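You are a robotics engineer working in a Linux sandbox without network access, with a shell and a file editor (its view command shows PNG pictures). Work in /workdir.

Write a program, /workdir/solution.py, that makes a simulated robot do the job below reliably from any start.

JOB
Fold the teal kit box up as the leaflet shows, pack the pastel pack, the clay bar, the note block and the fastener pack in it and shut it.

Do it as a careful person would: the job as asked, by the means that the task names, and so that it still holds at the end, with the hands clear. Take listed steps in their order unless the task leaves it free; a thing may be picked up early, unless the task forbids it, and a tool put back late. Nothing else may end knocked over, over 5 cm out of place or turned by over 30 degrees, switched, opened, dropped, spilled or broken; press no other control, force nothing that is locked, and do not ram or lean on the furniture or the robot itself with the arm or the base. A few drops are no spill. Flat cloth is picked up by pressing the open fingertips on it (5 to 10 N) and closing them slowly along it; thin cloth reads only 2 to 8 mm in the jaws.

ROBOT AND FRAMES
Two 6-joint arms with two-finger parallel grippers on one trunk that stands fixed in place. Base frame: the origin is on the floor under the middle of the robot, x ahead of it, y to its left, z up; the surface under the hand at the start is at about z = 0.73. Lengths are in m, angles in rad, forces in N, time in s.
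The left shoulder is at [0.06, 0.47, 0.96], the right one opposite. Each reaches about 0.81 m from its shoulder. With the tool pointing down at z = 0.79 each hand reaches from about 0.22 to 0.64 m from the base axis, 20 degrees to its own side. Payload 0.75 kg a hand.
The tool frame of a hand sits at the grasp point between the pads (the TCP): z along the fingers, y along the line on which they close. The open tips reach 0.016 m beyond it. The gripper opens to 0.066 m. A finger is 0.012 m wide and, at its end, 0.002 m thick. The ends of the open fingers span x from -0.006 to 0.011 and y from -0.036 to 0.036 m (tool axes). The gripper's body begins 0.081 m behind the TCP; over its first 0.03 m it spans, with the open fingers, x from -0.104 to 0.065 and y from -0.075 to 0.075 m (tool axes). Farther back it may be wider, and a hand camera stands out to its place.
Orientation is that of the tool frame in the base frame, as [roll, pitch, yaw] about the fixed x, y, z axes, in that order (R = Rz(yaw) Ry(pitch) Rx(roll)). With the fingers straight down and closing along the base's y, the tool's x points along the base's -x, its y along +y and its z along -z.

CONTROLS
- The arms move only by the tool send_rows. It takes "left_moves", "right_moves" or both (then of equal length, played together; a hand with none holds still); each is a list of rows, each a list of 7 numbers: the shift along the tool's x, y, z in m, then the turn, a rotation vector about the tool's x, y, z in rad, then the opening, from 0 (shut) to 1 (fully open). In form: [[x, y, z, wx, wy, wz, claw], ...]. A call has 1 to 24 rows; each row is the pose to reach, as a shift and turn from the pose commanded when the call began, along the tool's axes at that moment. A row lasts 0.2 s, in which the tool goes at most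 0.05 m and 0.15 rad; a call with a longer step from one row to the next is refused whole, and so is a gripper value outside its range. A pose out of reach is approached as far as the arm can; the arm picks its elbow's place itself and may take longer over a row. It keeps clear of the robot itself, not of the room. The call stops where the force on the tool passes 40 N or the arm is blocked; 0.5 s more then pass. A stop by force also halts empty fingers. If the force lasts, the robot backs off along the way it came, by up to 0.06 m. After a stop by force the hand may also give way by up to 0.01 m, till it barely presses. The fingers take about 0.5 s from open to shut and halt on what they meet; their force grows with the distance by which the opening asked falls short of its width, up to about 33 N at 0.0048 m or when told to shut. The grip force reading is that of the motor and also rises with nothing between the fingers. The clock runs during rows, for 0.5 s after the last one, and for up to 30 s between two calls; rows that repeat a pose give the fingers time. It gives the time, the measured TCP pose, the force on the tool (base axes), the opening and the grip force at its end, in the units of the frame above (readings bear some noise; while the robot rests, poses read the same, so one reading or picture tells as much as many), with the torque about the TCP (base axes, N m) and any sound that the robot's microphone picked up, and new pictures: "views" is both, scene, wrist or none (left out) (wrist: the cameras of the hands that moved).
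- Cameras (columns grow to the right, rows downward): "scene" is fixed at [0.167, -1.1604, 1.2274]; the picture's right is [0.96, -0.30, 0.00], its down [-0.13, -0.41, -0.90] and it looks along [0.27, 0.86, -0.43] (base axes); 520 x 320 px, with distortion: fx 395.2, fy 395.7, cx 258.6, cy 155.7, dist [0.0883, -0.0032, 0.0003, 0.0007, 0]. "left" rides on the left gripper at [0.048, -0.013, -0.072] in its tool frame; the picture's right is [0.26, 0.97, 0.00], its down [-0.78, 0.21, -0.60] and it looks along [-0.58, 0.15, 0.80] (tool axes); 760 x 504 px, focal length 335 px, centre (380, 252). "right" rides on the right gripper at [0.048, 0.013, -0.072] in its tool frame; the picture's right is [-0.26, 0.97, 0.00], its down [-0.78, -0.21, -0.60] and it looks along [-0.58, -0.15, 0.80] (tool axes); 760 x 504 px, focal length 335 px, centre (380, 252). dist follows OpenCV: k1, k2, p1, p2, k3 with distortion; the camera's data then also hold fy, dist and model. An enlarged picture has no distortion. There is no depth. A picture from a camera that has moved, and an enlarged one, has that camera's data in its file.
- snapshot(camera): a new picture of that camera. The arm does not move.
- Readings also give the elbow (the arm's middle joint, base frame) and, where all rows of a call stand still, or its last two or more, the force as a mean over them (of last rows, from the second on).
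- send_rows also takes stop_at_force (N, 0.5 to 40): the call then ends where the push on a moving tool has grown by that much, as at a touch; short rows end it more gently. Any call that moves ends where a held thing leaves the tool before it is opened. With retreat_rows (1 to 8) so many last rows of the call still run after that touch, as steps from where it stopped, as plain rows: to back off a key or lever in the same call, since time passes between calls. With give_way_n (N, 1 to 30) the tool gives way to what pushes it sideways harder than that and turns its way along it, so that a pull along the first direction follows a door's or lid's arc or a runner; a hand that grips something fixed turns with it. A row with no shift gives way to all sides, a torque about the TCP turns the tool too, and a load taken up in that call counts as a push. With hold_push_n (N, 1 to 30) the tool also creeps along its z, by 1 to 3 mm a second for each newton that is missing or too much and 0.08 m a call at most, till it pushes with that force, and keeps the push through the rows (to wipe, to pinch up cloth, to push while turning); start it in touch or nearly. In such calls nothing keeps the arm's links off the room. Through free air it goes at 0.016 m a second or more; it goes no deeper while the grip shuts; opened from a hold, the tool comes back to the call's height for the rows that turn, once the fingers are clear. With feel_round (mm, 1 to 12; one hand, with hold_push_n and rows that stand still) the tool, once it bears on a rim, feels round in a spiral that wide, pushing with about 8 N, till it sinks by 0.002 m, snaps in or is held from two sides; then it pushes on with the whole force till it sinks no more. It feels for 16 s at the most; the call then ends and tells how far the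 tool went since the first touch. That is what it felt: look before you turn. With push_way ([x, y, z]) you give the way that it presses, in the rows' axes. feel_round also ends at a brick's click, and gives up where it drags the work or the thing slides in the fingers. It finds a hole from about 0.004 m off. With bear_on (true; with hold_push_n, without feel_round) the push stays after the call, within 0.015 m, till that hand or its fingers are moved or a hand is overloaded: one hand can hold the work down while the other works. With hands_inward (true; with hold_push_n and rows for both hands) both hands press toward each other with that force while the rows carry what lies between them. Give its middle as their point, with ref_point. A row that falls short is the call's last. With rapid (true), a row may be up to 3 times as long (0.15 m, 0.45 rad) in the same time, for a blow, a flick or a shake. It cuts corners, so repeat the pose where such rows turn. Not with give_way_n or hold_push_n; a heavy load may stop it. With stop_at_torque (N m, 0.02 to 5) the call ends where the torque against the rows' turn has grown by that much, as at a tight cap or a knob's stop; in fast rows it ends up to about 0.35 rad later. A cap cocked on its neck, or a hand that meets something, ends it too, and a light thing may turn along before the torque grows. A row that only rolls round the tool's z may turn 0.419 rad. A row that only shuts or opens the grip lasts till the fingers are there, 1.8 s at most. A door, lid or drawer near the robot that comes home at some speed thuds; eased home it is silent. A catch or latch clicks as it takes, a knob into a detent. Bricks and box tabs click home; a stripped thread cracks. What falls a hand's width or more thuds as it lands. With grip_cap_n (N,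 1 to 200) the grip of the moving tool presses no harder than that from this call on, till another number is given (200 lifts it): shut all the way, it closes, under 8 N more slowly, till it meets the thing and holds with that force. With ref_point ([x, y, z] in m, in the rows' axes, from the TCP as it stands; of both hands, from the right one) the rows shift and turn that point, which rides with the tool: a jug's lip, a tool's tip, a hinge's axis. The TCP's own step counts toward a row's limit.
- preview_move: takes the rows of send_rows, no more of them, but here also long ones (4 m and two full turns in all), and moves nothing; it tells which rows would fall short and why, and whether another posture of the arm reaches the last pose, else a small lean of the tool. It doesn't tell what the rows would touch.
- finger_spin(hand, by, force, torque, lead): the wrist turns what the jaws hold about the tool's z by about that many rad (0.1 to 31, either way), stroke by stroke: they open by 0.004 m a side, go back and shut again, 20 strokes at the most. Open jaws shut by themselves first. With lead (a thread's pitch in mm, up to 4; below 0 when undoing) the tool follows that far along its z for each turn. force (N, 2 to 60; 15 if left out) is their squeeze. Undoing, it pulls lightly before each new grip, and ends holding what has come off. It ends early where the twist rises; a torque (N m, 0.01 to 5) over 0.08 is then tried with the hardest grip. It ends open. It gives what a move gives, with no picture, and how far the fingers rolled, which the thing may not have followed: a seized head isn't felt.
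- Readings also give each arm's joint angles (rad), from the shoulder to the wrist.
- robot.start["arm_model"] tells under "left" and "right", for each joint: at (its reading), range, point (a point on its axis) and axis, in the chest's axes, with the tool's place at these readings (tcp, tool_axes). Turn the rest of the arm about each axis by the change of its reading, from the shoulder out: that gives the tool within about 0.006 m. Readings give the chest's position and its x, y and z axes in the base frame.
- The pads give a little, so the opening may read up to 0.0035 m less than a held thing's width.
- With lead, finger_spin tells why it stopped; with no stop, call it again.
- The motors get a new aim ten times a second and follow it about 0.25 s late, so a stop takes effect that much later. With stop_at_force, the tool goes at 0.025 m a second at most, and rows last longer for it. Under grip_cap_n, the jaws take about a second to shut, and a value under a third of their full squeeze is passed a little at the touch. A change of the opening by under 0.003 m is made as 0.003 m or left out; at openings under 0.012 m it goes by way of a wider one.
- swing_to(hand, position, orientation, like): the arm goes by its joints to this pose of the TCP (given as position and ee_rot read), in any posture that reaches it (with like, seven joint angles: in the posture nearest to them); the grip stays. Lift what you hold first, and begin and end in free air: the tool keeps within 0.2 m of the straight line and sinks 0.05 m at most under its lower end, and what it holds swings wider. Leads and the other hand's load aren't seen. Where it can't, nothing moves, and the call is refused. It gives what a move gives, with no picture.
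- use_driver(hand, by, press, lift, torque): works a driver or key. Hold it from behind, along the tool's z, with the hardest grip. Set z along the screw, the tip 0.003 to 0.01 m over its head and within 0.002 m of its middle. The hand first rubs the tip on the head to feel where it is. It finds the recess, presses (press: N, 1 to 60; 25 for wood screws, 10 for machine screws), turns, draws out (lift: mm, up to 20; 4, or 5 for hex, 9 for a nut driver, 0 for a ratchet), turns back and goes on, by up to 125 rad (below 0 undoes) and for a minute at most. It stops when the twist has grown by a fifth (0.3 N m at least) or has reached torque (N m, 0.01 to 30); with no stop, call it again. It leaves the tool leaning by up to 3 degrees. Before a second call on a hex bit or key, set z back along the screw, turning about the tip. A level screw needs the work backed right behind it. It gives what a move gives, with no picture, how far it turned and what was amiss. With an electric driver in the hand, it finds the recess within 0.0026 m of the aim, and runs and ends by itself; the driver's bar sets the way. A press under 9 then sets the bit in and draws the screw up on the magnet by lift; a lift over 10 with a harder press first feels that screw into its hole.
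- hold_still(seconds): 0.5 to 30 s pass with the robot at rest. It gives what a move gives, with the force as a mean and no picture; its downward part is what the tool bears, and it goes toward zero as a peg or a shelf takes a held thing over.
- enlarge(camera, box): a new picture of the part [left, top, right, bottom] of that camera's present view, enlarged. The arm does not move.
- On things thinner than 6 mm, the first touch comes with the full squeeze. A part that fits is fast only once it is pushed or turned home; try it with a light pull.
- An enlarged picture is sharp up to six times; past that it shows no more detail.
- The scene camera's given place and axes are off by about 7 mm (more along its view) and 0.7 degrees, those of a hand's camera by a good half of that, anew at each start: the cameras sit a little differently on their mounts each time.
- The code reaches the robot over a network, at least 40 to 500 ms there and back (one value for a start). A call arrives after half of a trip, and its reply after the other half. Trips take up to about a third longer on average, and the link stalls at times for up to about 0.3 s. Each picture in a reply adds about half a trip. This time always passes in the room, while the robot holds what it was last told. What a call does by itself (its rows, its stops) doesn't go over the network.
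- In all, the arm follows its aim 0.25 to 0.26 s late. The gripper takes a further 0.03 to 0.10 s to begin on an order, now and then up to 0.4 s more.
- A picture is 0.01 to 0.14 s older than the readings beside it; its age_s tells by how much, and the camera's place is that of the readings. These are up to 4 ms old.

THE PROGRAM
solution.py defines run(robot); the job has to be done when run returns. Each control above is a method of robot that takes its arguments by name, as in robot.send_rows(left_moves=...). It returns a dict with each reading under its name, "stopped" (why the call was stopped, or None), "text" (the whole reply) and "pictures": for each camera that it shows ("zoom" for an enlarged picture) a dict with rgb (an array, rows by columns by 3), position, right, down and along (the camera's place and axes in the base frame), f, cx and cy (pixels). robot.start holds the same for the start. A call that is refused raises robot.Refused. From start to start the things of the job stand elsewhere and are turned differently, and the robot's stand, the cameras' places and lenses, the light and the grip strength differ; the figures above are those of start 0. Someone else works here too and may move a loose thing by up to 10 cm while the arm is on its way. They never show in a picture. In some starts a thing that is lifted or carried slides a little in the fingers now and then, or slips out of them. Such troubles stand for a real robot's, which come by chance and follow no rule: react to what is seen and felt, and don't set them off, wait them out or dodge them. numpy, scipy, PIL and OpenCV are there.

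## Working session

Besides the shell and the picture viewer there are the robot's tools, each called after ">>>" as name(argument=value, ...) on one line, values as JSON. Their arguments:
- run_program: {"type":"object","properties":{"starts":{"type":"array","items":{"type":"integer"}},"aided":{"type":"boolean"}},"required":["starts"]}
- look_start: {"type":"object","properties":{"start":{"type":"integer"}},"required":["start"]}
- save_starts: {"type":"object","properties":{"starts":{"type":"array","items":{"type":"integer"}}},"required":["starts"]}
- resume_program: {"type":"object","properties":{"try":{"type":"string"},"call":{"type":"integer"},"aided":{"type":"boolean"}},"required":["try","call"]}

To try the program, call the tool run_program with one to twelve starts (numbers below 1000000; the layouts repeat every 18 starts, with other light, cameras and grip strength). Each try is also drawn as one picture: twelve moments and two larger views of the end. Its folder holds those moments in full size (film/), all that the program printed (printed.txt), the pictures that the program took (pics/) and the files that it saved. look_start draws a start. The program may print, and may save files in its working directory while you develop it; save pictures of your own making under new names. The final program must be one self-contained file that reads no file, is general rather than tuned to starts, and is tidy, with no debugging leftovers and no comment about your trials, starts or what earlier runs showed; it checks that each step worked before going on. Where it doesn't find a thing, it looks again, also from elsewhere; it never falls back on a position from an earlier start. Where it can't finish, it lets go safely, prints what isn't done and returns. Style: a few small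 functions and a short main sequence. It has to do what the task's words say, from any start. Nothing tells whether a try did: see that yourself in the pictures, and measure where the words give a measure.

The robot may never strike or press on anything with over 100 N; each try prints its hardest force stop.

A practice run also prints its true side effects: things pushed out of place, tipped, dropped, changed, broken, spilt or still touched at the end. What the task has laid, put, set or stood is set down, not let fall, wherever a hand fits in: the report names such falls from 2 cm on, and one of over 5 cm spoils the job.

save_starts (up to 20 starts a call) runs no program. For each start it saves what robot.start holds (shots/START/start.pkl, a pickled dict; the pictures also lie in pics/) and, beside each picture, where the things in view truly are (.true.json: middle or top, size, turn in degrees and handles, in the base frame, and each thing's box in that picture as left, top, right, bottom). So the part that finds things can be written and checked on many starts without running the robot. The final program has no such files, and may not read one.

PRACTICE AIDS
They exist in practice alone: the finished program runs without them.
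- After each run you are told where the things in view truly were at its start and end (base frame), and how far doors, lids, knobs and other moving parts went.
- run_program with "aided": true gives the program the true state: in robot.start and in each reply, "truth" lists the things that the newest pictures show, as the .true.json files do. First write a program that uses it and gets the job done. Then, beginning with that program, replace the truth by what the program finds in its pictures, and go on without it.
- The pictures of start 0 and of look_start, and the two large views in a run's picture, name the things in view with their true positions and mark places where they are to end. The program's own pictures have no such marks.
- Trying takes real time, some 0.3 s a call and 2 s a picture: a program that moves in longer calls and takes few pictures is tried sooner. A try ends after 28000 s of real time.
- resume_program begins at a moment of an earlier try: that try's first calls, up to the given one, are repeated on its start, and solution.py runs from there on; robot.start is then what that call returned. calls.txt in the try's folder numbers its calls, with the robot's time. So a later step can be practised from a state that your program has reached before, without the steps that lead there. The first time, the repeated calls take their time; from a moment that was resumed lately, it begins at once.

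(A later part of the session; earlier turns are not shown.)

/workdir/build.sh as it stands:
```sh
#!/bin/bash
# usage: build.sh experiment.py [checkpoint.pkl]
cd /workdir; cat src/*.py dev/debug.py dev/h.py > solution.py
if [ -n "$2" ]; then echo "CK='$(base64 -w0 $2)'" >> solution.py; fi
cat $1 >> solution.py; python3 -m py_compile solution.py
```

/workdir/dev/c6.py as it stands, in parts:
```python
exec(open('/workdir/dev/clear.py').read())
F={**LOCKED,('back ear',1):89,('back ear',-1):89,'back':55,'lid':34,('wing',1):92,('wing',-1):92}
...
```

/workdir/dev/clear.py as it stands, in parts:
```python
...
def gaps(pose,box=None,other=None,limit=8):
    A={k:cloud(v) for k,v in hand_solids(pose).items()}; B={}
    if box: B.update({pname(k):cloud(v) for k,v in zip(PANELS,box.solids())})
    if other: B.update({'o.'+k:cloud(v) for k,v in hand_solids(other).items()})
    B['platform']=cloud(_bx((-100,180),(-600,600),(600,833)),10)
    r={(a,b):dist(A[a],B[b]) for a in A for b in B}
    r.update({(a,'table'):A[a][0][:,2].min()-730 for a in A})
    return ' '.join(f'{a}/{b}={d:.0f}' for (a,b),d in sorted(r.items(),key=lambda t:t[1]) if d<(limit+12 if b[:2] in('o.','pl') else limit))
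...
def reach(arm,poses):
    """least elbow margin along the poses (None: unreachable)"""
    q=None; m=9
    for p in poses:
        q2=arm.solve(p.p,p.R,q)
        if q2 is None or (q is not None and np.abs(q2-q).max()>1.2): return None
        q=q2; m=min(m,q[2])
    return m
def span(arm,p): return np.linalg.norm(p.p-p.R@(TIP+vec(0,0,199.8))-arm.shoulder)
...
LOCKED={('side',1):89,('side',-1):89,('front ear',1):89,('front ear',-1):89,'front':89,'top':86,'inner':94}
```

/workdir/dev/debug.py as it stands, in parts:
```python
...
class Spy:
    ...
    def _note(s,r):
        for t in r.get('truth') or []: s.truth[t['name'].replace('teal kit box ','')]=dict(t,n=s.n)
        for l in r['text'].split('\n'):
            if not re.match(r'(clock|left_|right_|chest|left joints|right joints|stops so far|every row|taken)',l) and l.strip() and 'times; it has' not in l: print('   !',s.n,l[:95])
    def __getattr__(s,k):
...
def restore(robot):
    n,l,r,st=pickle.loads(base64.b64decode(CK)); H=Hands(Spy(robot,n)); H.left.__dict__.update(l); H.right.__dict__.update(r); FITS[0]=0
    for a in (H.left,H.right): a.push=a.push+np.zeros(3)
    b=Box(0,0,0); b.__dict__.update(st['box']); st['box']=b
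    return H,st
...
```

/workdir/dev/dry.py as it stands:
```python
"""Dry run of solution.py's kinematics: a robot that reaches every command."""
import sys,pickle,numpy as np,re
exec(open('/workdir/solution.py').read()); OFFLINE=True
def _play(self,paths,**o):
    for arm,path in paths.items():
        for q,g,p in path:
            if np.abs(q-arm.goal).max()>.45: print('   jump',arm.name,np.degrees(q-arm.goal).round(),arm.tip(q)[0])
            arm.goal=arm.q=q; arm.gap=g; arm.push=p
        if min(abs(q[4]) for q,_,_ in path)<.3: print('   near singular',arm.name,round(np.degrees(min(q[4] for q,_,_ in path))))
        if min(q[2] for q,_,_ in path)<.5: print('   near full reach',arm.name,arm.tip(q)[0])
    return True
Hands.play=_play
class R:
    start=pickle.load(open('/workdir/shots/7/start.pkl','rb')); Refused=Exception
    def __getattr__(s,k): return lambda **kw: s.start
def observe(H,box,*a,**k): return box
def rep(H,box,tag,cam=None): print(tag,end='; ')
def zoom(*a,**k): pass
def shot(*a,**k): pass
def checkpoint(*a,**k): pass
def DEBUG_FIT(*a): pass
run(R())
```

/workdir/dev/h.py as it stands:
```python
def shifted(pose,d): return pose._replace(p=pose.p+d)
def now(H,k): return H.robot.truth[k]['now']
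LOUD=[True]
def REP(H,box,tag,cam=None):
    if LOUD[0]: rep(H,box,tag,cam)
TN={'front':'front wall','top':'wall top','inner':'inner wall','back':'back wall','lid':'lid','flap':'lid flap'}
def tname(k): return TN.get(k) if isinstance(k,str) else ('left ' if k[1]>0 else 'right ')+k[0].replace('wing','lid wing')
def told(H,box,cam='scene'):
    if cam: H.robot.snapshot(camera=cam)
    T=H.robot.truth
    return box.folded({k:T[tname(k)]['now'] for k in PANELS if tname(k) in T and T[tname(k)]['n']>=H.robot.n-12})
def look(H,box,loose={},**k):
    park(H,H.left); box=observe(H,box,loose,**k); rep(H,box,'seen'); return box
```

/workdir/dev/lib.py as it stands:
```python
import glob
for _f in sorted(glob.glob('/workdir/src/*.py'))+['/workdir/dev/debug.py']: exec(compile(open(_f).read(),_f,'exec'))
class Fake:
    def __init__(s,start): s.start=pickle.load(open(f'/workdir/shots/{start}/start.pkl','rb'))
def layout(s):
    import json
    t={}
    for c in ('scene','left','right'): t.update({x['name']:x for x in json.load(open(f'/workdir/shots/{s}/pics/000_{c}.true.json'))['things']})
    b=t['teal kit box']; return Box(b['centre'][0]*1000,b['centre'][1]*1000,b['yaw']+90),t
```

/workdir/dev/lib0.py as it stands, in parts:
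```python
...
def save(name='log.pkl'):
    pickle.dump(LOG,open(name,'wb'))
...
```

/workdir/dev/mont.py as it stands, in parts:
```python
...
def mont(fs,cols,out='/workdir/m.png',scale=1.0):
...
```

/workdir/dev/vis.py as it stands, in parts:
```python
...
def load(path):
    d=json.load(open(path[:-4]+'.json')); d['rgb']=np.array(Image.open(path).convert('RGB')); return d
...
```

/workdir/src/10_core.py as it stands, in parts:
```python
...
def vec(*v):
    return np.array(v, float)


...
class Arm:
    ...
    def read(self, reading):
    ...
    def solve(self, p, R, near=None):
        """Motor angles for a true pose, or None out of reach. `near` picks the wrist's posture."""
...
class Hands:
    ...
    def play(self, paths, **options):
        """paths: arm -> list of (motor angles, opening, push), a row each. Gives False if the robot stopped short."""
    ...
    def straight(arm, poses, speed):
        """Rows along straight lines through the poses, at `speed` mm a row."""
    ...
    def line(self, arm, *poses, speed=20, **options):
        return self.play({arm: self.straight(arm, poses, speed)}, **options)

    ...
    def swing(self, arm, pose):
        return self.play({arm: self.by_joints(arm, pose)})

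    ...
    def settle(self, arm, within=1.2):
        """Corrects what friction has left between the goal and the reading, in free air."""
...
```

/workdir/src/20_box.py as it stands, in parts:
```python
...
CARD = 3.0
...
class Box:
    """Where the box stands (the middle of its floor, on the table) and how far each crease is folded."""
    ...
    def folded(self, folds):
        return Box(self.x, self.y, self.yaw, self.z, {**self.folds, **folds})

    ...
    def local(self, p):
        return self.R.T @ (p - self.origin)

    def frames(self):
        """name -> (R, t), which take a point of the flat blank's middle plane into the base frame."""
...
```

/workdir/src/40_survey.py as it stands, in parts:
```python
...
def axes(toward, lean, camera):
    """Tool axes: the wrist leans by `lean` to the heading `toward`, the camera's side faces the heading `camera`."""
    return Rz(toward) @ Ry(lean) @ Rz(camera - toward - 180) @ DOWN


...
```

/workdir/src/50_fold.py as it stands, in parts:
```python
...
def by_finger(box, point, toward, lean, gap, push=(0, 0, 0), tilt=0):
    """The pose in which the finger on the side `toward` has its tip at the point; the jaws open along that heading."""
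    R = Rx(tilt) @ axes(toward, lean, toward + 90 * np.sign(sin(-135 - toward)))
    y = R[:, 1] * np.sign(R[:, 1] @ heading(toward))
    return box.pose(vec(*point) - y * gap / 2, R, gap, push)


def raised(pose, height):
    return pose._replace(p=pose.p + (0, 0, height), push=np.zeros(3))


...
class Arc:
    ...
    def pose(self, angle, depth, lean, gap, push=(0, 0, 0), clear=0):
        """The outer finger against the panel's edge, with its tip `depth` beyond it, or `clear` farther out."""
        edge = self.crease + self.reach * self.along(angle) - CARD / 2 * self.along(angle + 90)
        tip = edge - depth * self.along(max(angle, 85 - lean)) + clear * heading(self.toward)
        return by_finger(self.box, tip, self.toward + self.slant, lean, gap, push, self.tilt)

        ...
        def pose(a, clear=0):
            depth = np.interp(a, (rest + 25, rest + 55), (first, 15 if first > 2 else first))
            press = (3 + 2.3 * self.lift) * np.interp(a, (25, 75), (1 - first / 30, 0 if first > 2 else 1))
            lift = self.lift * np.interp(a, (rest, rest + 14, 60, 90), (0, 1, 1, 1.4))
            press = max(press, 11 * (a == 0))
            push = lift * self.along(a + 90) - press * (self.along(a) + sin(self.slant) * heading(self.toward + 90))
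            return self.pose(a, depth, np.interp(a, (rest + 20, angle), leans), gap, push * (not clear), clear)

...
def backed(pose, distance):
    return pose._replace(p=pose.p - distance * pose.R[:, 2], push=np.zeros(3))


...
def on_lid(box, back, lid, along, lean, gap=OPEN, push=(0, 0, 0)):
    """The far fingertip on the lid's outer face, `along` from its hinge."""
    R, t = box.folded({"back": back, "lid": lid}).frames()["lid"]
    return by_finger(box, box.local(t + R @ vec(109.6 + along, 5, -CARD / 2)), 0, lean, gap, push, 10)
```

```bash
cd /workdir && grep -n "meet" runs/058_start7/calls.txt | head -3 | cut -c1-400; tail -3 runs/058_start7/calls.txt | cut -c1-300; cat > dev/c7.py <<'E'
exec(open('/workdir/dev/clear.py').read())
box=Box(326,-116,-2,730,{**LOCKED,'back':90,'lid':70,'flap':95,('wing',1):91,('wing',-1):91})
p=box.pose((77,0,33),axes(110,40,-90),1.5)
for a in ((90,62,84,-8,60),(90,66,78,-8,48),(90,70,76,-8,44),(90,75,76,-6,44)):
    print(a,gaps(on_lid(box,*a),None,p,40))
print()
for Y in (-115,-170):
  box.y=Y
  for v,tw,ln,cam in ((35,90,40,-90),(35,90,40,180),(35,90,40,0),(35,90,40,90),(20,90,42,180),(20,100,42,180),(50,90,35,180),(35,100,45,190)):
    p=box.pose((78,v,33),axes(tw,ln,cam),1.5)
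    print(Y,v,tw,ln,cam,round(span(L,p)),reach(L,[p]) and np.degrees(L.solve(p.p,p.R)).round(),gaps(on_lid(box,90,75,76,-6,44),None,p,40),'|',gaps(p,box,None,6))
E
python3 dev/c7.py
```

```text
554 1223.0 s hold_still
555 1223.4 s snapshot
556 1223.9 s enlarge
(90, 62, 84, -8, 60) f-/o.cam=14 f-/o.rail=19 mount/o.wrist=23 f-/o.wrist=24 f-/o.f+=25 rail/o.cam=40 f+/platform=40 rail/platform=44 rail/o.wrist=48 f-/o.f-=48 wrist/o.wrist=49 f+/o.rail=50
(90, 66, 78, -8, 48) f-/o.cam=12 f-/o.rail=18 mount/o.wrist=19 f-/o.f+=22 f-/o.wrist=23 rail/o.cam=32 rail/platform=37 f+/o.rail=38 rail/o.wrist=45 cam/o.cam=46 f-/o.f-=46 wrist/o.wrist=46 f+/platform=51
(90, 70, 76, -8, 44) f-/o.cam=13 mount/o.wrist=16 f-/o.rail=17 f-/o.f+=21 f-/o.wrist=22 rail/o.cam=26 f+/o.rail=35 rail/platform=35 rail/o.wrist=42 wrist/o.wrist=44 cam/o.cam=44 f-/o.f-=47 rail/o.rail=49 wrist/o.cam=50
(90, 75, 76, -6, 44) f-/o.cam=12 mount/o.wrist=13 f-/o.rail=16 rail/o.cam=19 f-/o.f+=20 f-/o.wrist=21 rail/platform=35 f+/o.rail=36 rail/o.wrist=39 wrist/o.wrist=41 rail/o.rail=42 cam/o.cam=43 wrist/o.cam=43 f-/o.f-=47

-115 35 90 40 -90 541 [ -50.   56.   65.  -46.   37. -105.] rail/platform=35 rail/o.cam=37 f-/o.cam=42 f-/o.f+=42 f-/o.rail=45 mount/o.rail=47 mount/o.wrist=47 f-/o.wrist=51 | f+/lid=-3 f+/back=-3 f+/LLW=2 f+/LS=5
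-115 35 90 40 180 546 [-50.  57.  63. -45.  38. -17.] rail/o.rail=24 rail/platform=35 f-/o.cam=41 f-/o.f-=43 f-/o.wrist=44 f-/o.rail=49 | f+/back=-2 f+/lid=-2 f-/back=1 f-/lid=1 f+/LLW=3
-115 35 90 40 0 541 [-50.  56.  65. -46.  37. 164.] rail/o.rail=24 mount/o.mount=29 rail/platform=35 f-/o.f+=39 mount/o.wrist=40 f-/o.wrist=43 f-/o.rail=44 f-/o.mount=45 f+/o.mount=48 wrist/o.mount=50 wrist/o.wrist=52 | f-/lid=-4 f-/back=-3 f+/back=-0 f+/lid=-0 f-/LLW=2
-115 35 90 40 90 545 [-50.  56.  63. -45.  38.  73.] rail/o.mount=20 f-/o.mount=32 rail/platform=35 f-/o.f-=39 f-/o.wrist=41 f-/o.rail=42 mount/o.rail=42 mount/o.wrist=47 wrist/o.wrist=47 wrist/o.mount=48 mount/o.mount=51 | f-/lid=-2 f-/back=-2 f-/LLW=4
-115 20 90 42 180 553 [-50.  59.  60. -47.  38. -16.] rail/o.rail=23 f-/o.cam=33 rail/platform=35 f-/o.f-=42 f-/o.wrist=44 f-/o.rail=49 rail/o.cam=51 | f+/back=-2 f+/lid=-2 f-/back=1 f-/lid=1 f+/LLW=6
-115 20 100 42 180 538 [-52.  55.  66. -45.  28. -15.] rail/o.rail=15 f-/o.cam=30 f-/o.wrist=32 f-/o.rail=33 rail/platform=35 f-/o.f-=35 mount/o.wrist=41 wrist/o.wrist=47 f+/o.cam=48 wrist/o.rail=49 mount/o.rail=50 | f+/lid=-4 f+/back=-4 f-/lid=-1 f-/back=-1 f+/LLW=3
-115 50 90 35 180 545 [-50.  55.  63. -37.  40. -24.] rail/o.rail=29 rail/platform=35 f-/o.f-=46 f-/o.cam=47 f-/o.wrist=47 f-/o.rail=49 mount/o.cam=51 | f+/back=-1 f+/lid=-1 f-/back=1 f-/lid=1 f+/LLW=2 f+/LS=3 f+/LBE=4
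-115 35 100 45 190 520 [-51.  53.  73. -60.  25. -10.] rail/o.rail=30 rail/platform=35 f-/o.cam=38 f-/o.rail=43 f-/o.f-=44 f-/o.wrist=45 mount/o.wrist=47 mount/o.cam=50 | f+/lid=-6 f+/back=-5 f+/LLW=-1 f-/back=-0 f-/lid=-0 f+/LBE=4 f+/LS=4
-170 35 90 40 -90 584 [ -53.   67.   42.  -36.   44. -121.] rail/platform=34 rail/o.cam=37 f-/o.cam=42 f-/o.f+=42 f-/o.rail=45 mount/o.rail=47 mount/o.wrist=47 f-/o.wrist=51 | f+/lid=-3 f+/back=-3 f+/LLW=2 f+/LS=5
-170 35 90 40 180 588 [-53.  68.  39. -35.  45. -32.] rail/o.rail=24 rail/platform=34 f-/o.cam=41 f-/o.f-=43 f-/o.wrist=44 f-/o.rail=49 | f+/back=-2 f+/lid=-2 f-/back=1 f-/lid=1 f+/LLW=3
-170 35 90 40 0 584 [-54.  67.  42. -35.  44. 148.] rail/o.rail=24 mount/o.mount=29 rail/platform=34 f-/o.f+=39 mount/o.wrist=40 f-/o.wrist=43 f-/o.rail=44 f-/o.mount=45 f+/o.mount=48 wrist/o.mount=50 wrist/o.wrist=52 | f-/lid=-4 f-/back=-3 f+/back=-0 f+/lid=-0 f-/LLW=2
-170 35 90 40 90 588 [-53.  68.  39. -34.  45.  57.] rail/o.mount=20 f-/o.mount=32 rail/platform=34 f-/o.f-=39 f-/o.wrist=41 f-/o.rail=42 mount/o.rail=42 mount/o.wrist=47 wrist/o.wrist=47 wrist/o.mount=48 mount/o.mount=51 | f-/lid=-2 f-/back=-2 f-/LLW=4
-170 20 90 42 180 596 None rail/o.rail=23 f-/o.cam=33 rail/platform=34 f-/o.f-=42 f-/o.wrist=44 f-/o.rail=49 rail/o.cam=51 | f+/back=-2 f+/lid=-2 f-/back=1 f-/lid=1 f+/LLW=6
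-170 20 100 42 180 582 [-56.  66.  43. -31.  35. -34.] rail/o.rail=15 f-/o.cam=30 f-/o.wrist=32 f-/o.rail=33 rail/platform=34 f-/o.f-=35 mount/o.wrist=41 wrist/o.wrist=47 f+/o.cam=48 wrist/o.rail=49 mount/o.rail=50 | f+/lid=-4 f+/back=-4 f-/lid=-1 f-/back=-1 f+/LLW=3
-170 50 90 35 180 588 [-53.  67.  39. -29.  49. -37.] rail/o.rail=29 rail/platform=34 f-/o.f-=46 f-/o.cam=47 f-/o.wrist=47 f-/o.rail=49 mount/o.cam=51 | f+/back=-1 f+/lid=-1 f-/back=1 f-/lid=1 f+/LLW=2 f+/LS=3 f+/LBE=4
-170 35 100 45 190 563 [-54.  62.  55. -43.  29. -31.] rail/o.rail=30 rail/platform=34 f-/o.cam=38 f-/o.rail=43 f-/o.f-=44 f-/o.wrist=45 mount/o.wrist=47 mount/o.cam=50 | f+/lid=-6 f+/back=-5 f+/LLW=-1 f-/back=-0 f-/lid=-0 f+/LBE=4 f+/LS=4
```

```bash
cd /workdir && sed -i "s/print('   !',s.n,l\[:95\])/print('   !',s.n,re.sub('approached as far as the arm can|the arm would ','',l)[:120])/" dev/debug.py && head -8 runs/057_start7/printed.txt | cut -c1-200 && cat > dev/e31.py <<'E'
def run(robot):
    H,st=restore(robot); box=st['box']; L,Rr=H.left,H.right
    box=Box(box.x-4,box.y-1,box.yaw-2,box.z,box.folds); rep(H,box,'start','scene')
    p=box.pose((81,35,33),axes(90,40,-90),1.5)
    H.swing(L,shifted(raised(backed(p,50),50),(15,0,0))); H.line(L,shifted(p,(8,0,0))); H.settle(L); H.line(L,p,speed=3); rep(H,box,'stop','scene')
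    H.line(Rr,on_lid(box,90,52,100,2,66,(0,0,-2)),speed=5)
    for b,l,a,lean,gap,f in ((90,57,92,-6,66,0),(90,62,84,-8,60,1),(90,66,78,-8,54,2),(90,70,76,-8,50,3),(90,75,76,-6,50,3),(90,79,76,-3,52,2),(90,83,80,4,62,0),(90,90,88,10,66,0)):
        H.play({L:[(L.goal,1.5,vec(-f,0,0))],Rr:H.straight(Rr,[on_lid(box,b,l,a,lean,gap,(f,0,-3))],5)}); rep(H,box,f'{b} {l}','scene')
    H.line(Rr,on_lid(box,90,90,88,10,66,(0,0,-12)),speed=3); rep(H,box,f'12N','scene'); zoom(H,box,(0,0,30),100)
    H.line(L,shifted(p,(12,0,0))); H.line(L,raised(backed(L.pose,50),30))
    checkpoint('pressed',H,box=box)
    H.line(Rr,raised(Rr.pose,40),speed=3); rep(H,box,'free','scene');  H.robot.hold_still(seconds=30); rep(H,box,'later','scene');zoom(H,box,(0,0,30),100)
E
./build.sh dev/e31.py runs/057_start7/ck_half.pkl && python3 dev/dry.py
```

```text
[517] 138: back=84 front=90 inner=97 LBE=89 LLW=92 LS=91 lid=57 flap=66 RBE=90 RLW=91 RS=92 top=84 box(-7 -3 -0 y0 t0) |l -65 39 29 e -1 -2 -0 F 1 0 5 w8.6 g33
[522] holder off:  box(-9 -4 -0 y-2 t0)
checkpoint half at call 522
[524] 90 55: back=90 box(-9 -4 -0 y-2 t0) |r -41 -17 95 e 0 -2 -3 F 1 -0 4 w65.6 g0
[526] 90 61: back=85 lid=65 box(-10 -3 -0 y-2 t0) |r -38 -17 85 e 1 -2 -1 F 1 -2 7 w63.4 g5
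[528] 90 67: back=89 lid=73 flap=73 box(-1 -3 -0 y-2 t0) |r -32 -16 71 e -3 -2 -3 F -0 1 3 w50.2 g0
[530] 90 71: lid=78 flap=70 box(3 -3 -0 y-2 t0) |r -30 -17 65 e -3 -3 -4 F -5 -3 3 w45.1 g0
[532] 90 75: flap=65 box(4 -2 -0 y-2 t0) |r -30 -16 60 e -1 -2 -3 F 1 -1 3 w45.1 g0
start; stop; 90 57; 90 62; 90 66; 90 70; 90 75; 90 79; 90 83; 90 90; 12N; free; later; 
```

>>> resume_program(try="057_start7", call=522, aided=true)

```text
start 7: the program ran to its end; ended at 1214 s after 35 calls; force stops 0; side effects: kit box lid is still touched; picture: runs/059_start7/film.png
truly, at the start (base frame, m): teal kit box middle [0.335, -0.153, 0.731], turned -84.0 degrees; pastel pack middle [0.423, 0.202, 0.747], turned -82.0 degrees; teal kit box inside top [0.337, -0.152, 0.733], turned -84.0 degrees; clay bar middle [0.333, 0.19, 0.748], turned -82.0 degrees; note block middle [0.436, 0.1, 0.747], turned -82.0 degrees; fastener pack middle [0.347, 0.088, 0.748], turned -82.0 degrees; school goods board middle [0.384, 0.151, 0.734], turned -82.0 degrees; teal kit box left front ear middle [0.235, -0.06, 0.731], turned to -0.0 degrees (shut 90.0, open 0.0); teal kit box left side middle [0.325, -0.05, 0.731], turned to 0.0 degrees (shut 90.0, open 0.0); teal kit box front wall middle [0.248, -0.162, 0.731], turned to -0.0 degrees (shut 90.0, open 0.0); teal kit box wall top middle [0.223, -0.164, 0.731], turned to -0.0 degrees (shut 90.0, open 0.0); teal kit box inner wall middle [0.198, -0.167, 0.731], turned to -0.0 degrees (shut 90.0, open 0.0); teal kit box left back ear middle [0.412, -0.041, 0.731], turned to 0.0 degrees (shut 90.0, open 0.0); teal kit box left lid wing middle [0.499, -0.042, 0.731], turned to 0.0 degrees (shut 90.0, open 0.0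); teal kit box back wall middle [0.423, -0.143, 0.731], turned to -0.0 degrees (shut 90.0, open 0.0); teal kit box right front ear middle [0.256, -0.265, 0.731], turned to -0.0 degrees (shut 90.0, open 0.0)
truly, at the end (base frame, m): teal kit box middle [0.286, -0.109, 0.731], turned -91.0 degrees; pastel pack middle [0.423, 0.202, 0.747], turned -82.0 degrees; teal kit box inside top [0.288, -0.109, 0.733], turned -91.0 degrees; clay bar middle [0.333, 0.19, 0.748], turned -82.0 degrees; note block middle [0.436, 0.1, 0.747], turned -82.0 degrees; fastener pack middle [0.347, 0.088, 0.748], turned -82.0 degrees; teal kit box lid flap middle [0.25, -0.108, 0.846], turned to 57.8 degrees (shut 90.0, open 0.0); teal kit box lid middle [0.314, -0.109, 0.813], turned to 62.6 degrees (shut 90.0, open 0.0); teal kit box wall top middle [0.223, -0.107, 0.775], turned to 83.0 degrees (shut 90.0, open 0.0); teal kit box right lid wing middle [0.3, -0.186, 0.802], turned to 90.0 degrees (shut 90.0, open 0.0); teal kit box inner wall middle [0.226, -0.107, 0.754], turned to 96.0 degrees (shut 90.0, open 0.0); teal kit box front wall middle [0.219, -0.107, 0.753], turned to 89.4 degrees (shut 90.0, open 0.0); teal kit box right front ear middle [0.222, -0.161, 0.752], turned to 89.6 degrees (shut 90.0, open 0.0); teal kit box left side middle [0.288, -0.027, 0.753], turned to 90.9 degrees (shut 90.0, open 0.0); teal kit box right side middle [0.285, -0.189, 0.753], turned to 91.5 degrees (shut 90.0, open 0.0); teal kit box back wall middle [0.357, -0.11, 0.753], turned to 78.0 degrees (shut 90.0, open 0.0)
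truly, parts that move: teal kit box left front ear turns from 90 (shut) to 0 (open) degrees: -0 at the start, -0 to -0 on the way, -0 at the end; teal kit box left side turns from 90 (shut) to 0 (open) degrees: 0 at the start, 0 to 91 on the way, 90.9 at the end; teal kit box front wall turns from 90 (shut) to 0 (open) degrees: -0 at the start, -0 to 89.4 on the way, 89.4 at the end; teal kit box wall top turns from 90 (shut) to 0 (open) degrees: -0 at the start, -0 to 83 on the way, 83 at the end; teal kit box inner wall turns from 90 (shut) to 0 (open) degrees: -0 at the start, -0 to 96 on the way, 96 at the end; teal kit box left back ear turns from 90 (shut) to 0 (open) degrees: 0 at the start, 0 to 0 on the way, 0 at the end; teal kit box left lid wing turns from 90 (shut) to 0 (open) degrees: 0 at the start, 0 to 90.3 on the way, 90.3 at the end; teal kit box back wall turns from 90 (shut) to 0 (open) degrees: -0 at the start, -0 to 90.6 on the way, 78 at the end
[523] start: back=85 front=89 LS=91 lid=56 flap=66 RBE=90 RLW=91 RS=92 top=83 box(-6 -3 -0 y0 t0)
[530] stop: lid=54 box(-9 -3 -0 y0 t0) |l 85 36 31 e 4 1 -2 F 8 -9 -4 w1.6 g0
[533] 90 57: back=90 lid=56 box(-12 3 -0 y-1 t0) |l 82 34 31 e 1 -1 -2 F 6 -6 -4 w1.6 g0 |r -43 4 90 e -1 -1 -3 F 3 3 2 w65.6 g0
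[535] 90 62: back=83 lid=68 box(-12 4 1 y-1 t0) |l 82 34 32 e 1 -1 -1 F 8 -6 -3 w1.3 g0 |r -37 5 84 e -0 -0 2 F -4 -4 13 w62.4 g10
[537] 90 66: back=85 lid=76 flap=80 box(-9 8 19 y-1 t16) |l 88 37 35 e 7 2 2 F 6 -1 -1 w1.0 g0 |r -20 9 86 e 11 3 12 F -5 -7 19 w57.6 g17
   ! 538 stopped in row 2 (right hand): the held thing left the tool; the commanded pose is now the measured one
[539] 90 70: lid=74 flap=99 box(-5 5 -0 y0 t0) |l 84 34 36 e 0 0 0 F -0 -0 0 w1.6 g0 |r -24 8 71 e 0 0 0 F 2 3 1 w51.2 g1
[541] 90 75: flap=91 box(-5 3 -0 y1 t0) |l 79 29 40 e -4 -4 4 F 4 -1 -4 w1.3 g0 |r -28 6 69 e 4 0 6 F -3 -1 3 w51.5 g1
[543] 90 79: lid=78 flap=86 box(-4 4 -0 y1 t0) |l 79 28 42 e -4 -5 6 F 3 -3 -4 w1.6 g0 |r -28 6 66 e 6 1 7 F -4 -5 3 w51.5 g1
[545] 90 83: back=91 flap=66 box(-11 6 -0 y1 t0) |l 82 29 43 e -1 -5 7 F -1 -0 -3 w1.6 g0 |r -41 7 63 e 3 2 5 F -3 -4 2 w62.4 g0
[547] 90 90: lid=83 flap=50 box(-16 7 -0 y1 t0) |l 82 29 44 e -1 -5 8 F 1 -1 -3 w1.6 g0 |r -48 8 59 e 6 4 8 F -1 -4 4 w65.9 g0
[549] 12N: lid=85 flap=35 box(-16 7 -0 y1 t0) |l 83 29 45 e -1 -5 9 F 3 -4 -4 w1.6 g0 |r -49 7 56 e 5 3 5 F -1 -1 9 w65.9 g0
checkpoint pressed at call 552
[554] free: back=80 LLW=90 lid=64 flap=57 RFE=90 box(-30 4 -0 y0 t0) |r -50 7 99 e 4 3 8 F 1 1 -3 w65.9 g0
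[556] later: back=78 box(-31 4 -0 y0 t0) |r -50 7 99 e 4 3 8 F 1 1 -3 w65.9 g0
```

```bash
cd /workdir && ls runs/059_start7/pics | grep png | tr '\n' ' '; cat dev/mont.py
```

```text
590_scene.png 591_scene.png 598_scene.png 601_scene.png 603_scene.png 605_scene.png 607_scene.png 609_scene.png 611_scene.png 613_scene.png 615_scene.png 617_scene.png 618_zoom.png 622_scene.png 624_scene.png 625_zoom.png import sys,glob
from PIL import Image,ImageDraw
def mont(fs,cols,out='/workdir/m.png',scale=1.0):
    ims=[Image.open(f).convert('RGB') for f in fs]
    w=int(max(i.width for i in ims)*scale);h=int(max(i.height for i in ims)*scale)
    W=Image.new('RGB',(w*cols,h*((len(ims)+cols-1)//cols)))
    for k,(i,f) in enumerate(zip(ims,fs)):
        i=i.resize((int(i.width*scale),int(i.height*scale)),Image.LANCZOS)
        ImageDraw.Draw(i).text((3,3),f.split('/')[-1][:-4],fill=(255,255,0))
        W.paste(i,((k%cols)*w,(k//cols)*h))
    W.save(out)
if __name__=='__main__':
    cols=int(sys.argv[1]); sc=float(sys.argv[2])
    mont(sys.argv[3:],cols,scale=sc)
```

```bash
cd /workdir && cat > dev/crop.py <<'E'
import sys
from PIL import Image,ImageDraw
def go(box,cols,sc,fs):
    ims=[Image.open(f).convert('RGB').crop(box) for f in fs]; w,h=int(ims[0].width*sc),int(ims[0].height*sc)
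    W=Image.new('RGB',(w*cols,h*((len(ims)+cols-1)//cols)))
    for k,(i,f) in enumerate(zip(ims,fs)):
        i=i.resize((w,h),Image.LANCZOS); ImageDraw.Draw(i).text((3,3),f.split('/')[-1][:-4],fill=(255,255,0)); W.paste(i,((k%cols)*w,(k//cols)*h))
    W.save('/workdir/m.png')
go(tuple(map(int,sys.argv[1].split(','))),int(sys.argv[2]),float(sys.argv[3]),sys.argv[4:])
E
python3 dev/crop.py 140,70,260,180 4 3 runs/059_start7/pics/{598,601,603,605,607,609,613,617}_scene.png
```

```text
(no output)
```

View /workdir/m.png

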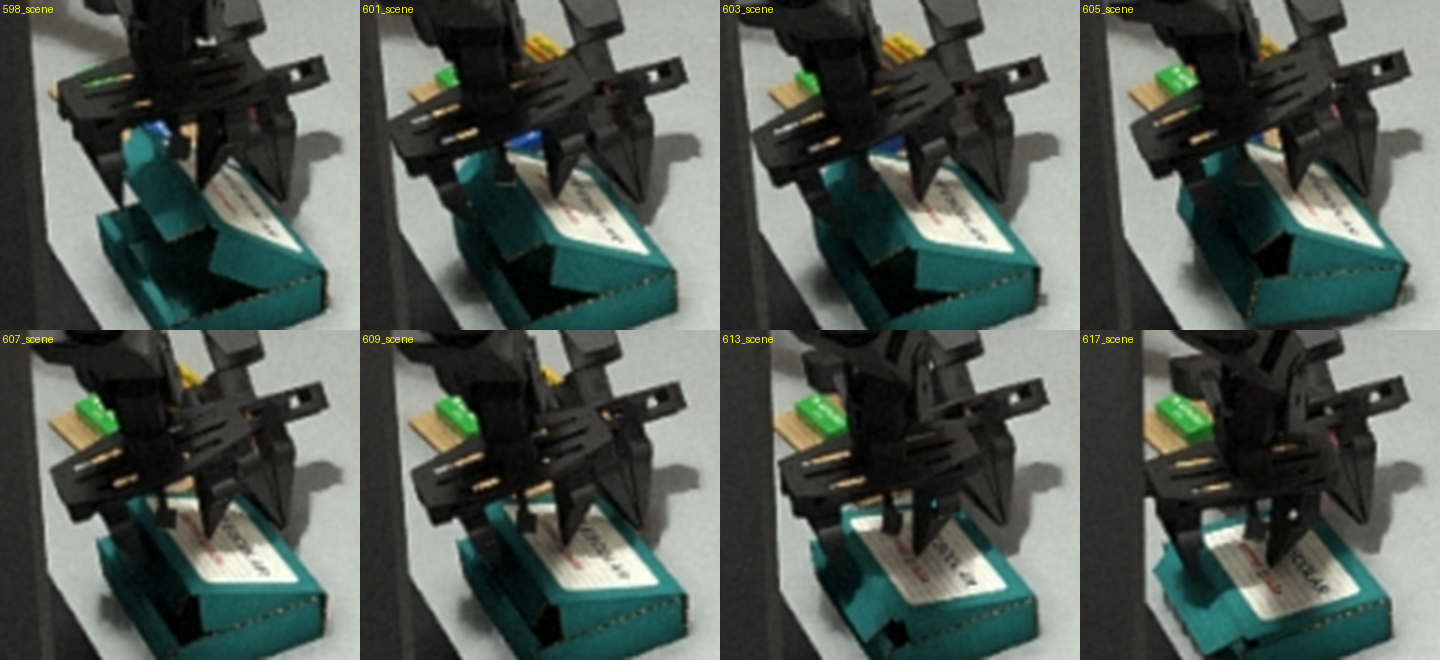

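```bash
cd /workdir && cat > dev/e32.py <<'E'
def tucking(box,lid,flap,lean,gap,push=(0,0,0),r=20):
    R,t=box.folded({"back":89,"lid":lid,"flap":flap}).frames()["flap"]
    return by_finger(box,box.local(t+R@vec(232.3+r,-15,-CARD/2)),180,-lean,gap,push,10)
def run(robot):
    H,st=restore(robot); box=st['box']; L,Rr=H.left,H.right
    box=Box(box.x-4,box.y-1,box.yaw-2,box.z,box.folds)
    p=box.pose((84,25,33),axes(90,40,-90),1.5)
    H.swing(L,shifted(raised(backed(p,50),50),(15,0,0))); H.line(L,shifted(p,(8,0,0))); H.settle(L); H.line(L,p,speed=3); rep(H,box,'stop','scene')
    H.line(Rr,shifted(on_lid(box,89,58,106,3,66,(0,0,-1)),(0,-20,0)),speed=5); rep(H,box,'147','scene')
    for l,fl,lean,gap,f in ((58,66,0,34,0),(63,88,-5,40,1),(69,108,-9,44,3),(75,110,-10,48,3),(79,105,-10,52,2)):
        H.play({L:[(L.goal,1.5,vec(-f,0,0))],Rr:H.straight(Rr,[tucking(box,l,fl,lean,gap,(f,0,-1))],5)}); rep(H,box,f'{l} {fl}','scene')
    checkpoint('tucked',H,box=box)
    for b,l,a,lean,gap,f in ((90,80,72,-3,62,0),(90,84,72,4,66,0),(90,90,72,10,66,0)):
        H.play({L:[(L.goal,1.5,vec(-f,0,0))],Rr:H.straight(Rr,[shifted(on_lid(box,b,l,a,lean,gap,(f,0,-4)),(0,-20,0))],5)}); rep(H,box,f'{b} {l}','scene')
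    H.line(Rr,Rr.pose._replace(push=vec(0,0,-12)),speed=3); rep(H,box,f'12N','scene'); zoom(H,box,(0,0,30),100)
    H.line(L,shifted(p,(12,0,0))); H.line(L,raised(backed(L.pose,50),30))
    checkpoint('pressed',H,box=box)
    H.line(Rr,raised(Rr.pose,40),speed=3); rep(H,box,'free','scene');  H.robot.hold_still(seconds=30); rep(H,box,'later','scene');zoom(H,box,(0,0,30),100)
E
./build.sh dev/e32.py runs/057_start7/ck_half.pkl && python3 dev/dry.py
```

```text
stop; 147; 58 66; 63 88; 69 108; 75 110; 79 105; 90 80; 90 84; 90 90; 12N; free; later; 
```

>>> resume_program(try="057_start7", call=522, aided=true)

```text
start 7: the program ran to its end; ended at 1212 s after 35 calls; force stops 0; side effects: none; picture: runs/060_start7/film.png
truly, at the start (base frame, m): teal kit box middle [0.335, -0.153, 0.731], turned -84.0 degrees; pastel pack middle [0.423, 0.202, 0.747], turned -82.0 degrees; teal kit box inside top [0.337, -0.152, 0.733], turned -84.0 degrees; clay bar middle [0.333, 0.19, 0.748], turned -82.0 degrees; note block middle [0.436, 0.1, 0.747], turned -82.0 degrees; fastener pack middle [0.347, 0.088, 0.748], turned -82.0 degrees; school goods board middle [0.384, 0.151, 0.734], turned -82.0 degrees; teal kit box left front ear middle [0.235, -0.06, 0.731], turned to -0.0 degrees (shut 90.0, open 0.0); teal kit box left side middle [0.325, -0.05, 0.731], turned to 0.0 degrees (shut 90.0, open 0.0); teal kit box front wall middle [0.248, -0.162, 0.731], turned to -0.0 degrees (shut 90.0, open 0.0); teal kit box wall top middle [0.223, -0.164, 0.731], turned to -0.0 degrees (shut 90.0, open 0.0); teal kit box inner wall middle [0.198, -0.167, 0.731], turned to -0.0 degrees (shut 90.0, open 0.0); teal kit box left back ear middle [0.412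, -0.041, 0.731], turned to 0.0 degrees (shut 90.0, open 0.0); teal kit box left lid wing middle [0.499, -0.042, 0.731], turned to 0.0 degrees (shut 90.0, open 0.0); teal kit box back wall middle [0.423, -0.143, 0.731], turned to -0.0 degrees (shut 90.0, open 0.0); teal kit box right front ear middle [0.256, -0.265, 0.731], turned to -0.0 degrees (shut 90.0, open 0.0)
truly, at the end (base frame, m): teal kit box middle [0.305, -0.117, 0.731], turned -91.0 degrees; pastel pack middle [0.423, 0.202, 0.747], turned -82.0 degrees; teal kit box inside top [0.306, -0.117, 0.733], turned -91.0 degrees; clay bar middle [0.333, 0.19, 0.748], turned -82.0 degrees; note block middle [0.436, 0.1, 0.747], turned -82.0 degrees; fastener pack middle [0.347, 0.088, 0.748], turned -82.0 degrees; teal kit box wall top middle [0.241, -0.116, 0.775], turned to 83.0 degrees (shut 90.0, open 0.0); teal kit box lid middle [0.312, -0.118, 0.771], turned to 95.8 degrees (shut 90.0, open 0.0); teal kit box inner wall middle [0.245, -0.116, 0.754], turned to 96.0 degrees (shut 90.0, open 0.0); teal kit box lid flap middle [0.25, -0.116, 0.751], turned to 83.8 degrees (shut 90.0, open 0.0); teal kit box front wall middle [0.238, -0.116, 0.753], turned to 89.4 degrees (shut 90.0, open 0.0); teal kit box right front ear middle [0.24, -0.17, 0.752], turned to 89.6 degrees (shut 90.0, open 0.0); teal kit box right lid wing middle [0.309, -0.194, 0.755], turned to 91.4 degrees (shut 90.0, open 0.0); teal kit box right side middle [0.303, -0.198, 0.753], turned to 91.5 degrees (shut 90.0, open 0.0); teal kit box back wall middle [0.372, -0.119, 0.753], turned to 87.3 degrees (shut 90.0, open 0.0); teal kit box left lid wing middle [0.311, -0.041, 0.755], turned to 91.7 degrees (shut 90.0, open 0.0)
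truly, parts that move: teal kit box left front ear turns from 90 (shut) to 0 (open) degrees: -0 at the start, -0 to -0 on the way, -0 at the end; teal kit box left side turns from 90 (shut) to 0 (open) degrees: 0 at the start, 0 to 91 on the way, 91 at the end; teal kit box front wall turns from 90 (shut) to 0 (open) degrees: -0 at the start, -0 to 89.4 on the way, 89.4 at the end; teal kit box wall top turns from 90 (shut) to 0 (open) degrees: -0 at the start, -0 to 83 on the way, 83 at the end; teal kit box inner wall turns from 90 (shut) to 0 (open) degrees: -0 at the start, -0 to 96 on the way, 96 at the end; teal kit box left back ear turns from 90 (shut) to 0 (open) degrees: 0 at the start, 0 to 0 on the way, 0 at the end; teal kit box left lid wing turns from 90 (shut) to 0 (open) degrees: 0 at the start, 0 to 91.7 on the way, 91.7 at the end; teal kit box back wall turns from 90 (shut) to 0 (open) degrees: -0 at the start, -0 to 90.3 on the way, 87.3 at the end
[529] stop: back=85 front=89 LS=91 lid=54 flap=66 RBE=90 RLW=91 RS=92 top=83 box(-8 -2 -0 y0 t0) |l 86 25 30 e 2 -0 -3 F 9 -10 -5 w1.6 g0
[531] 147: back=90 lid=56 box(-8 -3 -0 y0 t0) |l 85 24 30 e 1 -1 -3 F 8 -9 -4 w1.6 g0 |r -53 -16 105 e 1 -1 -0 F 4 3 -1 w65.9 g0
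[533] 58 66: back=88 lid=59 flap=74 box(-9 -3 -0 y-3 t0) |l 85 24 31 e 1 -1 -2 F 7 -8 -4 w1.6 g0 |r -38 -14 100 e -1 1 -2 F -4 -4 2 w33.9 g1
[535] 63 88: lid=63 flap=91 box(-8 -4 -0 y-2 t0) |l 84 24 31 e 0 -1 -2 F 6 -4 -2 w1.3 g0 |r -34 -15 87 e -1 -0 -1 F -1 -0 4 w40.3 g1
[537] 69 108: lid=69 flap=110 box(-6 -5 -0 y-1 t0) |l 84 24 32 e -0 -1 -1 F 10 -7 -3 w1.3 g0 |r -28 -17 73 e -0 -1 -1 F -2 0 5 w43.8 g2
[539] 75 110: lid=74 box(-6 -5 -0 y-1 t0) |l 84 24 32 e -0 -1 -1 F 9 -7 -3 w1.0 g0 |r -27 -17 64 e 0 -1 1 F -3 0 6 w47.4 g2
[541] 79 105: back=90 lid=80 flap=105 box(-5 -5 -0 y0 t0) |l 83 24 32 e -1 -1 -1 F 2 0 -0 w1.3 g0 |r -28 -17 54 e -1 -1 -1 F -3 -1 6 w51.2 g3
checkpoint tucked at call 541
[543] 90 80: lid=84 flap=94 box(-10 -5 -0 y0 t0) |l 83 24 32 e -1 -1 -1 F 5 -5 -3 w1.6 g0 |r -34 -17 53 e 1 -2 -4 F -3 -4 3 w62.1 g0
[545] 90 84: back=87 lid=89 flap=89 box(-11 -4 -0 y0 t0) |l 82 24 32 e -2 -1 -1 F 3 -5 -3 w1.6 g0 |r -37 -17 53 e 1 -1 -3 F -3 -4 3 w65.9 g0
[547] 90 90: lid=95 flap=84 box(-11 -4 -0 y0 t0) |l 83 24 33 e -1 -1 -0 F 3 -4 -3 w1.6 g0 |r -38 -17 49 e -1 -1 -3 F -4 -4 2 w65.9 g0
[549] 12N:  box(-11 -4 -0 y0 t0) |l 82 24 33 e -2 -1 0 F 3 -3 -3 w1.6 g0 |r -38 -17 48 e -1 -1 -3 F -4 -3 11 w65.6 g0
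checkpoint pressed at call 552
[554] free: inner=96 RFE=90 box(-12 -4 -0 y0 t0) |l 94 56 102 e -2 -2 0 F 7 -6 -4 w1.6 g0 |r -37 -17 92 e 1 -1 0 F 0 -0 -5 w65.9 g0
[556] later:  box(-12 -4 -0 y0 t0) |l 94 56 102 e -2 -2 0 F 7 -6 -4 w1.6 g0 |r -37 -17 92 e 1 -1 0 F 0 -0 -5 w65.9 g0
```

```bash
cd /workdir; python3 dev/mont.py 2 1 runs/060_start7/pics/*zoom.png; grep -c click runs/060_start7/printed.txt
```

```text
0
```

View /workdir/m.png

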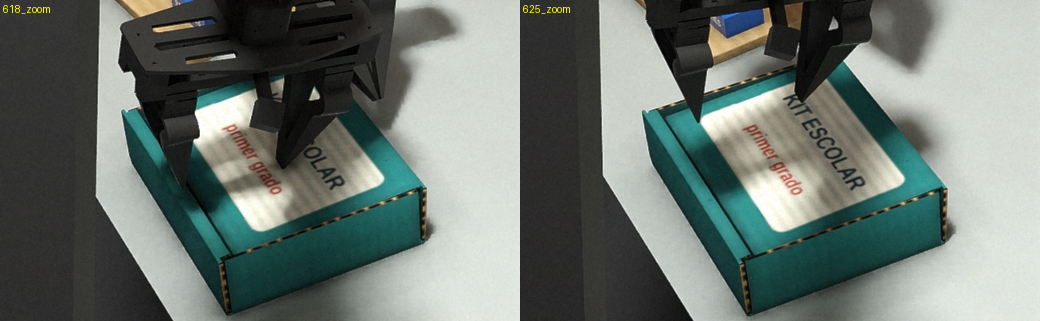

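```bash
cd /workdir && python3 - <<'E'
import sys; sys.path.insert(0,'dev')
from mont import mont
mont([f'shots/{i}/pics/000_left.png' for i in range(18)],5,scale=0.42)
import json,numpy as np
for s in range(18):
    t={}
    for c in ('scene','left','right'): t.update({x['name']:x for x in json.load(open(f'shots/{s}/pics/000_{c}.true.json'))['things']})
    f=lambda k: '%s(%.0f,%.0f,%.0f|%s)'%(k[:4],t[k]['centre'][0]*1e3,t[k]['centre'][1]*1e3,t[k]['yaw']+90,'x'.join('%.0f'%(1e3*a) for a in t[k]['size'])) if k in t else '-'
    print(s,*[f(k) for k in ('teal kit box','school goods board','pastel pack','clay bar','note block','fastener pack')],[k for k in t if 'teal' not in k and k not in ('school goods board','pastel pack','clay bar','note block','fastener pack')])
E
```

```text
0 teal(286,-163,11|163x133x3) scho(349,79,0|190x170x9) past(393,124,0|78x46x17) clay(303,124,0|70x30x18) note(394,21,0|46x38x17) fast(304,21,0|50x32x18) []
1 teal(364,-257,12|163x133x3) scho(387,46,5|190x170x9) past(427,95,5|78x46x17) clay(338,87,5|70x30x18) note(437,-7,5|46x38x17) fast(347,-16,5|50x32x18) []
2 teal(412,-139,-15|163x133x3) scho(423,138,-7|190x170x9) past(473,178,-7|78x46x17) clay(384,188,-7|70x30x18) note(461,75,-7|46x38x17) fast(371,86,-7|50x32x18) []
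3 teal(324,-123,5|163x133x3) scho(344,152,-7|190x170x9) past(394,191,-7|78x46x17) clay(305,203,-7|70x30x18) note(381,89,-7|46x38x17) fast(292,101,-7|50x32x18) []
4 teal(377,-140,-14|163x133x3) scho(425,142,10|190x170x9) past(462,193,10|78x46x17) clay(373,178,10|70x30x18) note(479,92,10|46x38x17) fast(390,77,10|50x32x18) []
5 teal(370,-206,25|163x133x3) - past(467,152,0|78x46x17) clay(377,152,0|70x30x18) note(468,49,0|46x38x17) fast(378,49,0|50x32x18) []
6 teal(308,-130,7|163x133x3) scho(339,130,-5|190x170x9) past(387,170,-5|78x46x17) clay(298,179,-5|70x30x18) note(378,68,-5|46x38x17) fast(288,76,-5|50x32x18) []
7 teal(335,-153,6|163x133x3) scho(384,151,8|190x170x9) past(423,202,8|78x46x17) clay(333,190,8|70x30x18) note(436,100,8|46x38x17) fast(347,88,8|50x32x18) []
8 teal(321,-140,4|163x133x3) scho(381,157,6|190x170x9) past(421,206,6|78x46x17) clay(332,197,6|70x30x18) note(432,104,6|46x38x17) fast(342,94,6|50x32x18) []
9 teal(325,-136,-5|163x133x3) scho(380,88,-8|190x170x9) past(431,127,-8|78x46x17) clay(342,139,-8|70x30x18) note(417,25,-8|46x38x17) fast(328,37,-8|50x32x18) []
10 teal(357,-181,20|163x133x3) scho(370,89,-4|190x170x9) past(419,130,-4|78x46x17) clay(329,137,-4|70x30x18) note(411,28,-4|46x38x17) fast(321,34,-4|50x32x18) []
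11 teal(328,-143,-2|163x133x3) - past(387,188,-1|78x46x17) clay(297,189,-1|70x30x18) note(386,85,-1|46x38x17) fast(296,86,-1|50x32x18) []
12 teal(322,-169,0|163x133x3) scho(390,101,-11|190x170x9) past(442,137,-11|78x46x17) clay(354,154,-11|70x30x18) note(423,36,-11|46x38x17) fast(334,53,-11|50x32x18) []
13 teal(329,-161,-4|163x133x3) scho(380,96,-4|190x170x9) past(428,137,-4|78x46x17) clay(338,144,-4|70x30x18) note(420,35,-4|46x38x17) fast(331,42,-4|50x32x18) []
14 teal(368,-143,-11|163x133x3) scho(373,111,-3|190x170x9) past(420,154,-3|78x46x17) clay(330,158,-3|70x30x18) note(415,51,-3|46x38x17) fast(325,55,-3|50x32x18) []
15 teal(271,-201,15|163x133x3) scho(337,98,-1|190x170x9) past(383,142,-1|78x46x17) clay(293,143,-1|70x30x18) note(382,39,-1|46x38x17) fast(292,41,-1|50x32x18) []
16 teal(337,-158,3|163x133x3) scho(389,96,2|190x170x9) past(433,143,2|78x46x17) clay(343,140,2|70x30x18) note(436,40,2|46x38x17) fast(347,37,2|50x32x18) []
17 teal(332,-77,-12|163x133x3) - past(405,179,-13|78x46x17) clay(318,200,-13|70x30x18) note(381,79,-13|46x38x17) fast(294,100,-13|50x32x18) []
```

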